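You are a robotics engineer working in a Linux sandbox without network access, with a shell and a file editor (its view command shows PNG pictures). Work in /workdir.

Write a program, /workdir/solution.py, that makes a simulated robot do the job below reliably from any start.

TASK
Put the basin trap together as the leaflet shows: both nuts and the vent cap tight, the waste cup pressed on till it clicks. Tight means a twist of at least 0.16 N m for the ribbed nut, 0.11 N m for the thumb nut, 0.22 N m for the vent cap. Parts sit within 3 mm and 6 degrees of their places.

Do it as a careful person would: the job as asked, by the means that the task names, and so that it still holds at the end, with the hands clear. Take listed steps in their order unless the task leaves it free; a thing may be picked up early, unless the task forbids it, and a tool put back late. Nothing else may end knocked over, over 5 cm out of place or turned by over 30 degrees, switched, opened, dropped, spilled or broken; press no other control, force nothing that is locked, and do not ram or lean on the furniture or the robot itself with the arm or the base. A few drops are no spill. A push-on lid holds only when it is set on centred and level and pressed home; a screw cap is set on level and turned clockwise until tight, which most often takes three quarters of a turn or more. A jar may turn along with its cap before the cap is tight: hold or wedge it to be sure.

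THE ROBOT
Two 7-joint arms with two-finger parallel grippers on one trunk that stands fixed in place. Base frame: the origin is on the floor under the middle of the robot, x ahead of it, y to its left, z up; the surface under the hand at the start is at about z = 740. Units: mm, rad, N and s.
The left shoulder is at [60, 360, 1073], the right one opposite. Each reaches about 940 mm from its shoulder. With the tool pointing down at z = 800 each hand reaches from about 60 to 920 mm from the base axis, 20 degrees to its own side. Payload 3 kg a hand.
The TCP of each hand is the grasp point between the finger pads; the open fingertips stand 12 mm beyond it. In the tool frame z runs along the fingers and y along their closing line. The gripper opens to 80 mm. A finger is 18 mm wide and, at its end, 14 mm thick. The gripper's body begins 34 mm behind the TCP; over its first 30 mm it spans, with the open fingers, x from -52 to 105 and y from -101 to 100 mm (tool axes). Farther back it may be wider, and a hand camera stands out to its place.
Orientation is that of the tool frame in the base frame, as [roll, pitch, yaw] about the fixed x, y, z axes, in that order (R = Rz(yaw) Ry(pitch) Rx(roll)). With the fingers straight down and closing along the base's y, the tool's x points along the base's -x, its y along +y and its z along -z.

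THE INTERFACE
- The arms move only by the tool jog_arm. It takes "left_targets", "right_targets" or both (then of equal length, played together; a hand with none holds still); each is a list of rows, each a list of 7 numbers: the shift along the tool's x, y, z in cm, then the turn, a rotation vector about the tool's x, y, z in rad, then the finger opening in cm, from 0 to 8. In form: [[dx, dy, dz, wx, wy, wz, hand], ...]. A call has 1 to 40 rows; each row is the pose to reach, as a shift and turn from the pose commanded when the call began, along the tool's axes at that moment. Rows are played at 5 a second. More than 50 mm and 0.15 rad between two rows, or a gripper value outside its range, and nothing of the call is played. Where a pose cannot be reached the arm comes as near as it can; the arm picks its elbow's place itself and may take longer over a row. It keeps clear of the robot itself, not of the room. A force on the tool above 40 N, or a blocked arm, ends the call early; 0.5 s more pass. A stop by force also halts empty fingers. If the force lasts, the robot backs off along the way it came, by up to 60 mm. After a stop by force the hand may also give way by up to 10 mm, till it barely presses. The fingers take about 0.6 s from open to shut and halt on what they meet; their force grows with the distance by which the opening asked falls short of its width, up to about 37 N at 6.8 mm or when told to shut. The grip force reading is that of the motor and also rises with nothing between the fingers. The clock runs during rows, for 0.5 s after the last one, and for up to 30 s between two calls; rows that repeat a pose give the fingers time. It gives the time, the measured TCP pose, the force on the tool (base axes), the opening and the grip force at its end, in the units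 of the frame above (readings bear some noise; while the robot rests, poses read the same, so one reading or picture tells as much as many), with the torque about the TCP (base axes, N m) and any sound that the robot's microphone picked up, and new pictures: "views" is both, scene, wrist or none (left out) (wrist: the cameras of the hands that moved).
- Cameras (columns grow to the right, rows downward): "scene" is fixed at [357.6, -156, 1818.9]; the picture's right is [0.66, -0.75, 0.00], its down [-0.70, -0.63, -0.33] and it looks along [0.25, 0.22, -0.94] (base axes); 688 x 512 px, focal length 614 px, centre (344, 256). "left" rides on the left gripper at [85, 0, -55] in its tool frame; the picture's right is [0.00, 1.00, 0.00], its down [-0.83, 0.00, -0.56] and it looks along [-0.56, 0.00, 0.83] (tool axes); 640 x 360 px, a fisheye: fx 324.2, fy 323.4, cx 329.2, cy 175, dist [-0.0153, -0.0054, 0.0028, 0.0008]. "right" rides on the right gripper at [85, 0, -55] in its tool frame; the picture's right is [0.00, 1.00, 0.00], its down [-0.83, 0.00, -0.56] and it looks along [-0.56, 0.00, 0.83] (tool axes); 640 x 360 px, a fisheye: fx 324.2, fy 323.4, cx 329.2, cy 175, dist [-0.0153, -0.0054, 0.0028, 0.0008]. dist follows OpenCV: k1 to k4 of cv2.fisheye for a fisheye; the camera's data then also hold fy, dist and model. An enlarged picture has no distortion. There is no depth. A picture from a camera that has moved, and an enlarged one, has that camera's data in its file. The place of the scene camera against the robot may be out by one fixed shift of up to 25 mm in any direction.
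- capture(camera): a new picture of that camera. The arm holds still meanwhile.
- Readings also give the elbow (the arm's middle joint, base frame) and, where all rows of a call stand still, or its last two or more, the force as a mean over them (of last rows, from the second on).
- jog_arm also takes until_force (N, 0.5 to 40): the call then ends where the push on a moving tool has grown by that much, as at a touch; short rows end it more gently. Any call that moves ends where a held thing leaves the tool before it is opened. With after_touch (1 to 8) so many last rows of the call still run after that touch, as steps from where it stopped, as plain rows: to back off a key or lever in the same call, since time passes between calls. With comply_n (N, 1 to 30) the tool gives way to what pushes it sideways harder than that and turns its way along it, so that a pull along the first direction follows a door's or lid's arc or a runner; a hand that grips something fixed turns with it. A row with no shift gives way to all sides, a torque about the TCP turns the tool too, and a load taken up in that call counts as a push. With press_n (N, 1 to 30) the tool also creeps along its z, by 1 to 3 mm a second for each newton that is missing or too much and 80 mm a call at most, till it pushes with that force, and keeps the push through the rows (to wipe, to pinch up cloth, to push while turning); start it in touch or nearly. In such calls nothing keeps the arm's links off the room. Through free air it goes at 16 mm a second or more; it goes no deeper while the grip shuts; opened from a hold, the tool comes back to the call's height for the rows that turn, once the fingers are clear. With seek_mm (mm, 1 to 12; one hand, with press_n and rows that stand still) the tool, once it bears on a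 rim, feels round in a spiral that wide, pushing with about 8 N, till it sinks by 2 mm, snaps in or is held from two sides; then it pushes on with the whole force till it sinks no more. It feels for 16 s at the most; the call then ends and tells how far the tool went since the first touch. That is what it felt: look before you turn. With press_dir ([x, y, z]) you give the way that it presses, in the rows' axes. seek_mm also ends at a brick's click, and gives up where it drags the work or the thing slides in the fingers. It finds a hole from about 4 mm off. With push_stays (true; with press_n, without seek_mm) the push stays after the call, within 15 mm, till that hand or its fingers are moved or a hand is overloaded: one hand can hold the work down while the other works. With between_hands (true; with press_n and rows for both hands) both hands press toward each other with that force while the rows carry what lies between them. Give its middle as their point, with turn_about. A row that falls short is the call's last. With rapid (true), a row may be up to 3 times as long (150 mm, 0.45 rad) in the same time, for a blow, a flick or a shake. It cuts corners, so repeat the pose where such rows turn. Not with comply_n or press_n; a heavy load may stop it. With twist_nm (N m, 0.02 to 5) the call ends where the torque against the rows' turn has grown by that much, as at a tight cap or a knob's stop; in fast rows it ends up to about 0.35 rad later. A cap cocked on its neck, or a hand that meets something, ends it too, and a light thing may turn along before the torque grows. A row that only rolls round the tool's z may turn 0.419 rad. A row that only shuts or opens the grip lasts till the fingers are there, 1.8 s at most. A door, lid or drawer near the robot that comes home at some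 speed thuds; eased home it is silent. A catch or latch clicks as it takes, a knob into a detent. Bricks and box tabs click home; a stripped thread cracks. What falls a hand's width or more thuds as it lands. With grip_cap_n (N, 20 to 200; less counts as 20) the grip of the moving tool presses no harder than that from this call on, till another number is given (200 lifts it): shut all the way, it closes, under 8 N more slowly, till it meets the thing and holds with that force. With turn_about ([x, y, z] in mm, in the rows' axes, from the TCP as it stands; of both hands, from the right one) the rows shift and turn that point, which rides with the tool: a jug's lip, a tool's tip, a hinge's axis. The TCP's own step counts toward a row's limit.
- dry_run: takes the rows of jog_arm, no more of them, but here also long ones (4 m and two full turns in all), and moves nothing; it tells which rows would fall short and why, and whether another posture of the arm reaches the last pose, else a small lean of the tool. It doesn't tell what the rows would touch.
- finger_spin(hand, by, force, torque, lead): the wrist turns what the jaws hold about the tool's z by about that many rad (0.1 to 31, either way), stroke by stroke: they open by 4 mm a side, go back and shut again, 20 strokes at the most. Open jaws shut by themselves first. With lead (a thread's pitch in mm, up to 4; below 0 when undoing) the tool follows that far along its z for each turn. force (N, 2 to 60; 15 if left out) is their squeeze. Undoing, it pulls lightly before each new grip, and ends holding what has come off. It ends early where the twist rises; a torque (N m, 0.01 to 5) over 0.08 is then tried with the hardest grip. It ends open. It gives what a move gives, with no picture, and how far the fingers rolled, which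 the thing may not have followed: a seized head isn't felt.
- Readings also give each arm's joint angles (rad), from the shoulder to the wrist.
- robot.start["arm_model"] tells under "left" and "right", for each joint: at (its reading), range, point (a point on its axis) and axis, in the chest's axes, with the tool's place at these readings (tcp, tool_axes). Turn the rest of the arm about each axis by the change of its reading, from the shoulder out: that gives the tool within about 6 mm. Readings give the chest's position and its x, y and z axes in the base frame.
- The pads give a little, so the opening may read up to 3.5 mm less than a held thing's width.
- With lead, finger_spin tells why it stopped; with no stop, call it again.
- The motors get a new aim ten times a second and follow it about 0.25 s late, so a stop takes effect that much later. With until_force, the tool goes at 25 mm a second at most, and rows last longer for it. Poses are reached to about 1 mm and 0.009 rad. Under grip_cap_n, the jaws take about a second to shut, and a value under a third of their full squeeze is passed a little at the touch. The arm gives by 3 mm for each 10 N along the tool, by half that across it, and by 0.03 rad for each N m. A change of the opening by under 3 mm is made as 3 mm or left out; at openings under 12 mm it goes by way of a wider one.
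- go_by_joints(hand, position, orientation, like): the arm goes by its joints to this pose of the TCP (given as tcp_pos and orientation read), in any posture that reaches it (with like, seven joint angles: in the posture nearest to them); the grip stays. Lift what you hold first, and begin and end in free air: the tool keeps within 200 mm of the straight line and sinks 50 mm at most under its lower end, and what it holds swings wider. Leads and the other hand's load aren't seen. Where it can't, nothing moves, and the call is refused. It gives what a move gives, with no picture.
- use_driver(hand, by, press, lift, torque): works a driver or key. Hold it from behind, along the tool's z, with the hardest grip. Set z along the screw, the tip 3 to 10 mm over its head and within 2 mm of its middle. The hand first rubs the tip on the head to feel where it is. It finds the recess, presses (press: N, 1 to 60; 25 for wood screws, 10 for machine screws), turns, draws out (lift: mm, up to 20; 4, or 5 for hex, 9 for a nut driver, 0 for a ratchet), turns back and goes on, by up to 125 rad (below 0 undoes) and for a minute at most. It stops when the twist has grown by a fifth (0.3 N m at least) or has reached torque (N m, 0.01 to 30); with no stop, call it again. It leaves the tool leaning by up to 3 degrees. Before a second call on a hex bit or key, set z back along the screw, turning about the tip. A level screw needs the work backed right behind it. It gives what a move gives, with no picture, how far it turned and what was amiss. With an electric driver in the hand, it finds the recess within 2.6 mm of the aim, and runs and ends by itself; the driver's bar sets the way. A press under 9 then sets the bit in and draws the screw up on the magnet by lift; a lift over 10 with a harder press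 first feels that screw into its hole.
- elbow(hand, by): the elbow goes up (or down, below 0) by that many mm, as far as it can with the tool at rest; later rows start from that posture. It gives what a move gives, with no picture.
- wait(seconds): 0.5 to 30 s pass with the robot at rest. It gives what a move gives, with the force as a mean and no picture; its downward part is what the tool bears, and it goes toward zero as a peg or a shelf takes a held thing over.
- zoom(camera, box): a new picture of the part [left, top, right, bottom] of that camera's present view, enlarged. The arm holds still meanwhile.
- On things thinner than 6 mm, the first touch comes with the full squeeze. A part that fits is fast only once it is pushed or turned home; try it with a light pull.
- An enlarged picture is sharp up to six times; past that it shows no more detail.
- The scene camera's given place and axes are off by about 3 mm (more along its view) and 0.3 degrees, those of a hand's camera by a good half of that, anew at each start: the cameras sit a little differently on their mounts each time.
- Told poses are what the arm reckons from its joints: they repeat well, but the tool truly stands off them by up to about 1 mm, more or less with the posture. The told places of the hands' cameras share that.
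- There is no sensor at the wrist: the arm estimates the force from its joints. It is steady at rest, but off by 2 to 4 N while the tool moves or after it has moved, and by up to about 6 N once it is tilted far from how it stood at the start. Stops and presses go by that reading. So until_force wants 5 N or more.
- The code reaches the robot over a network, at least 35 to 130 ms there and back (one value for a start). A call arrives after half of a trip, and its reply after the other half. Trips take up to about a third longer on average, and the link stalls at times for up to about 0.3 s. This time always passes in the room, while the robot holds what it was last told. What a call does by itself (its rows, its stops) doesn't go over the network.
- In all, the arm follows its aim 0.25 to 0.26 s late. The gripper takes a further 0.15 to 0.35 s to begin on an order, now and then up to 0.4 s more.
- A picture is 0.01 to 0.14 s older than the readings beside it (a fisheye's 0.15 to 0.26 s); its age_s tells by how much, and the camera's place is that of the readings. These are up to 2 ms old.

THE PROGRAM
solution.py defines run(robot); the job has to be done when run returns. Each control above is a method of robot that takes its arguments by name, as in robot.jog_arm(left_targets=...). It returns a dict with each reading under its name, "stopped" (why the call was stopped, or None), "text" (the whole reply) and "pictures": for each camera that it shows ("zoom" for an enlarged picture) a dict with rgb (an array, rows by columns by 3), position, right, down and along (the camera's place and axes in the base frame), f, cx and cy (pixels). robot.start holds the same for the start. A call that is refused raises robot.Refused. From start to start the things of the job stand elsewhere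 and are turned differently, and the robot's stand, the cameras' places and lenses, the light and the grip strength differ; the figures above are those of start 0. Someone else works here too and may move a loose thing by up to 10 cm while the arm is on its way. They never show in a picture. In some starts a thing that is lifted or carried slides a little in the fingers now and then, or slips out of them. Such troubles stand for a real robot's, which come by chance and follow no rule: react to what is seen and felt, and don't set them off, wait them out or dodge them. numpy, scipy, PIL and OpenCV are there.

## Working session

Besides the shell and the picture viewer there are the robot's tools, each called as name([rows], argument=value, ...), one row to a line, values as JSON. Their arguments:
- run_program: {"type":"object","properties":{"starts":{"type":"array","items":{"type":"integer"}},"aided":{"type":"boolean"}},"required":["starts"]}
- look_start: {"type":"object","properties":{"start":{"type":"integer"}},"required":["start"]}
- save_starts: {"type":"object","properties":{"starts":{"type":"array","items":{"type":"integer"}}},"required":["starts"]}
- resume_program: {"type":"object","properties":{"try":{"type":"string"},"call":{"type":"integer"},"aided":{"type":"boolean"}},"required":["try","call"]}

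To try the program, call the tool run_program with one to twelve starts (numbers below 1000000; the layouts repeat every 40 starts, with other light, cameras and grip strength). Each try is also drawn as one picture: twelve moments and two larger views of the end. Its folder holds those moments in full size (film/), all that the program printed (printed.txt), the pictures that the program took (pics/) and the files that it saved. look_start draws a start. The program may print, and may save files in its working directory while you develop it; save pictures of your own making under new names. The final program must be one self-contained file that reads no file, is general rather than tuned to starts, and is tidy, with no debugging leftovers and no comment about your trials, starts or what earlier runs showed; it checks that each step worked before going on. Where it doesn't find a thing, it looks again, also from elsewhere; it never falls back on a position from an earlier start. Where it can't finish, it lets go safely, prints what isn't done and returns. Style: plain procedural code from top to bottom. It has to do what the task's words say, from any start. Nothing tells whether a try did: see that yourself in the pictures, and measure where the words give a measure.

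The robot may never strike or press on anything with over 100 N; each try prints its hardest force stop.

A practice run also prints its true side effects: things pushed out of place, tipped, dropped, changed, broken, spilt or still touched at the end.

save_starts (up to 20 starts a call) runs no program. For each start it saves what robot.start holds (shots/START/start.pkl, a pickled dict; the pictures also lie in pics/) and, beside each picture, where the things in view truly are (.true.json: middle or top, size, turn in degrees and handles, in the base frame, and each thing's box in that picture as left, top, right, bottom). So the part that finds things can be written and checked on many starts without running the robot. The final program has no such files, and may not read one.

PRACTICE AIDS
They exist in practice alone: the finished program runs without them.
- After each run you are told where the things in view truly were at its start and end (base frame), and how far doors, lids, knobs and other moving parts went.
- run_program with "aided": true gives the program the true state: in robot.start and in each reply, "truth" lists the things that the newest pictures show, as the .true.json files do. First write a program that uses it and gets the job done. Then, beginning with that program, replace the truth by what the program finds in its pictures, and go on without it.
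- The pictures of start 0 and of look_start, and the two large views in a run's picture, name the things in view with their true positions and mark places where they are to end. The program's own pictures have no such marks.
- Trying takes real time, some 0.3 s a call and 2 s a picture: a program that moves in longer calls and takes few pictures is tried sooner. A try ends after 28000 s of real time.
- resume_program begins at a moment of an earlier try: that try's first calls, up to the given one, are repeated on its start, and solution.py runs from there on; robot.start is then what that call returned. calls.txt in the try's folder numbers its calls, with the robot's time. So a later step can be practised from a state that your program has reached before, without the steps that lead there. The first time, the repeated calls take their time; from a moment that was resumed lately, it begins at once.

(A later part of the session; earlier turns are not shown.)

View /workdir/runs/099_start851/film.png

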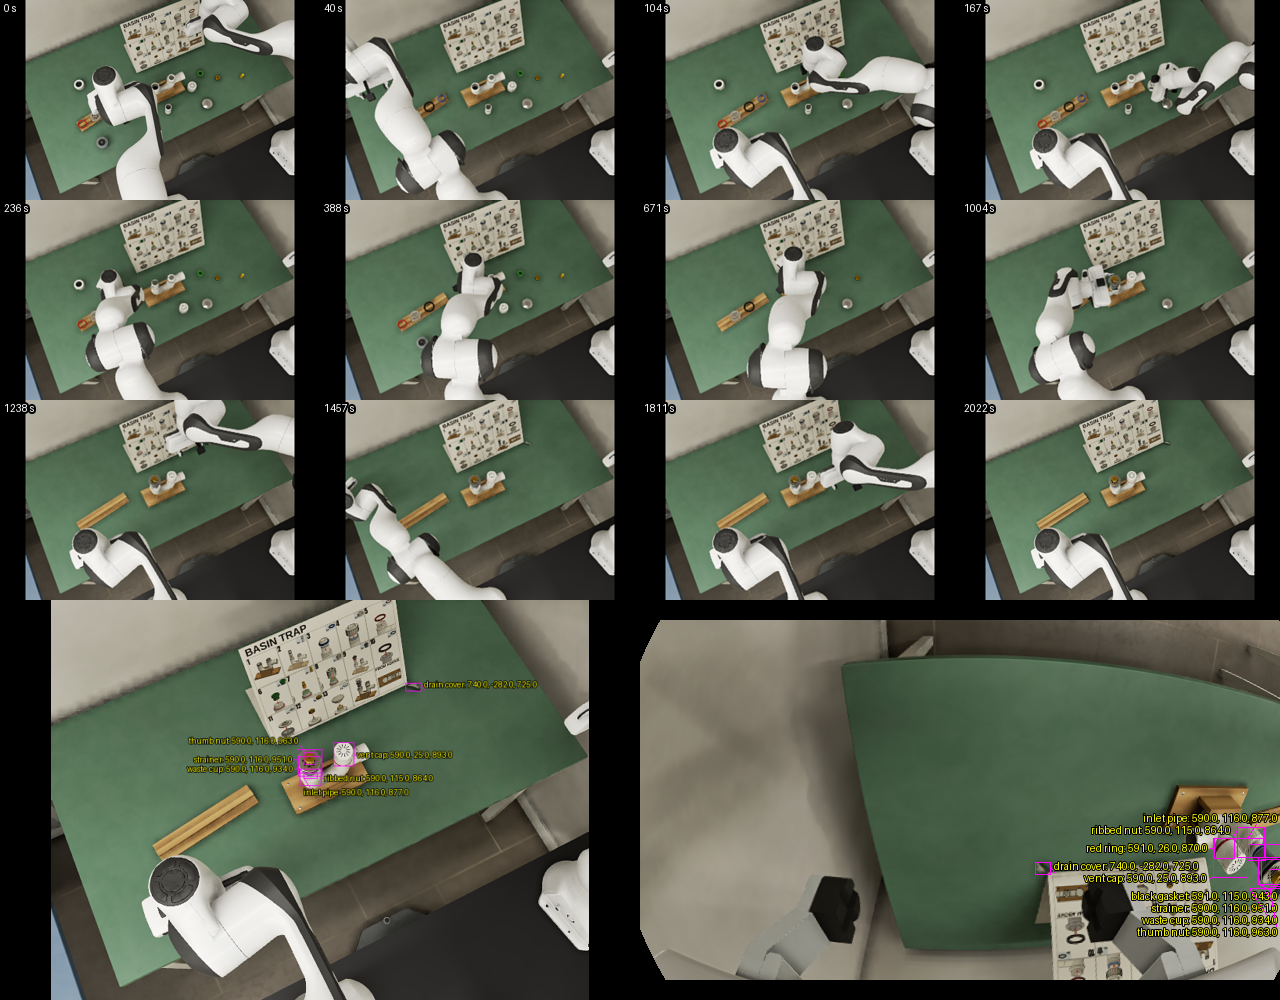

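```bash
cd /workdir && cmp solution.py data/final_v14.py && echo same_as_tested && python -m py_compile solution.py && echo compiles && wc -l solution.py && grep -nE "truth|open\(|pickle|imwrite|np\.load|np\.save|\.true" solution.py | head -20
```

```text
same_as_tested
compiles
2059 solution.py
```

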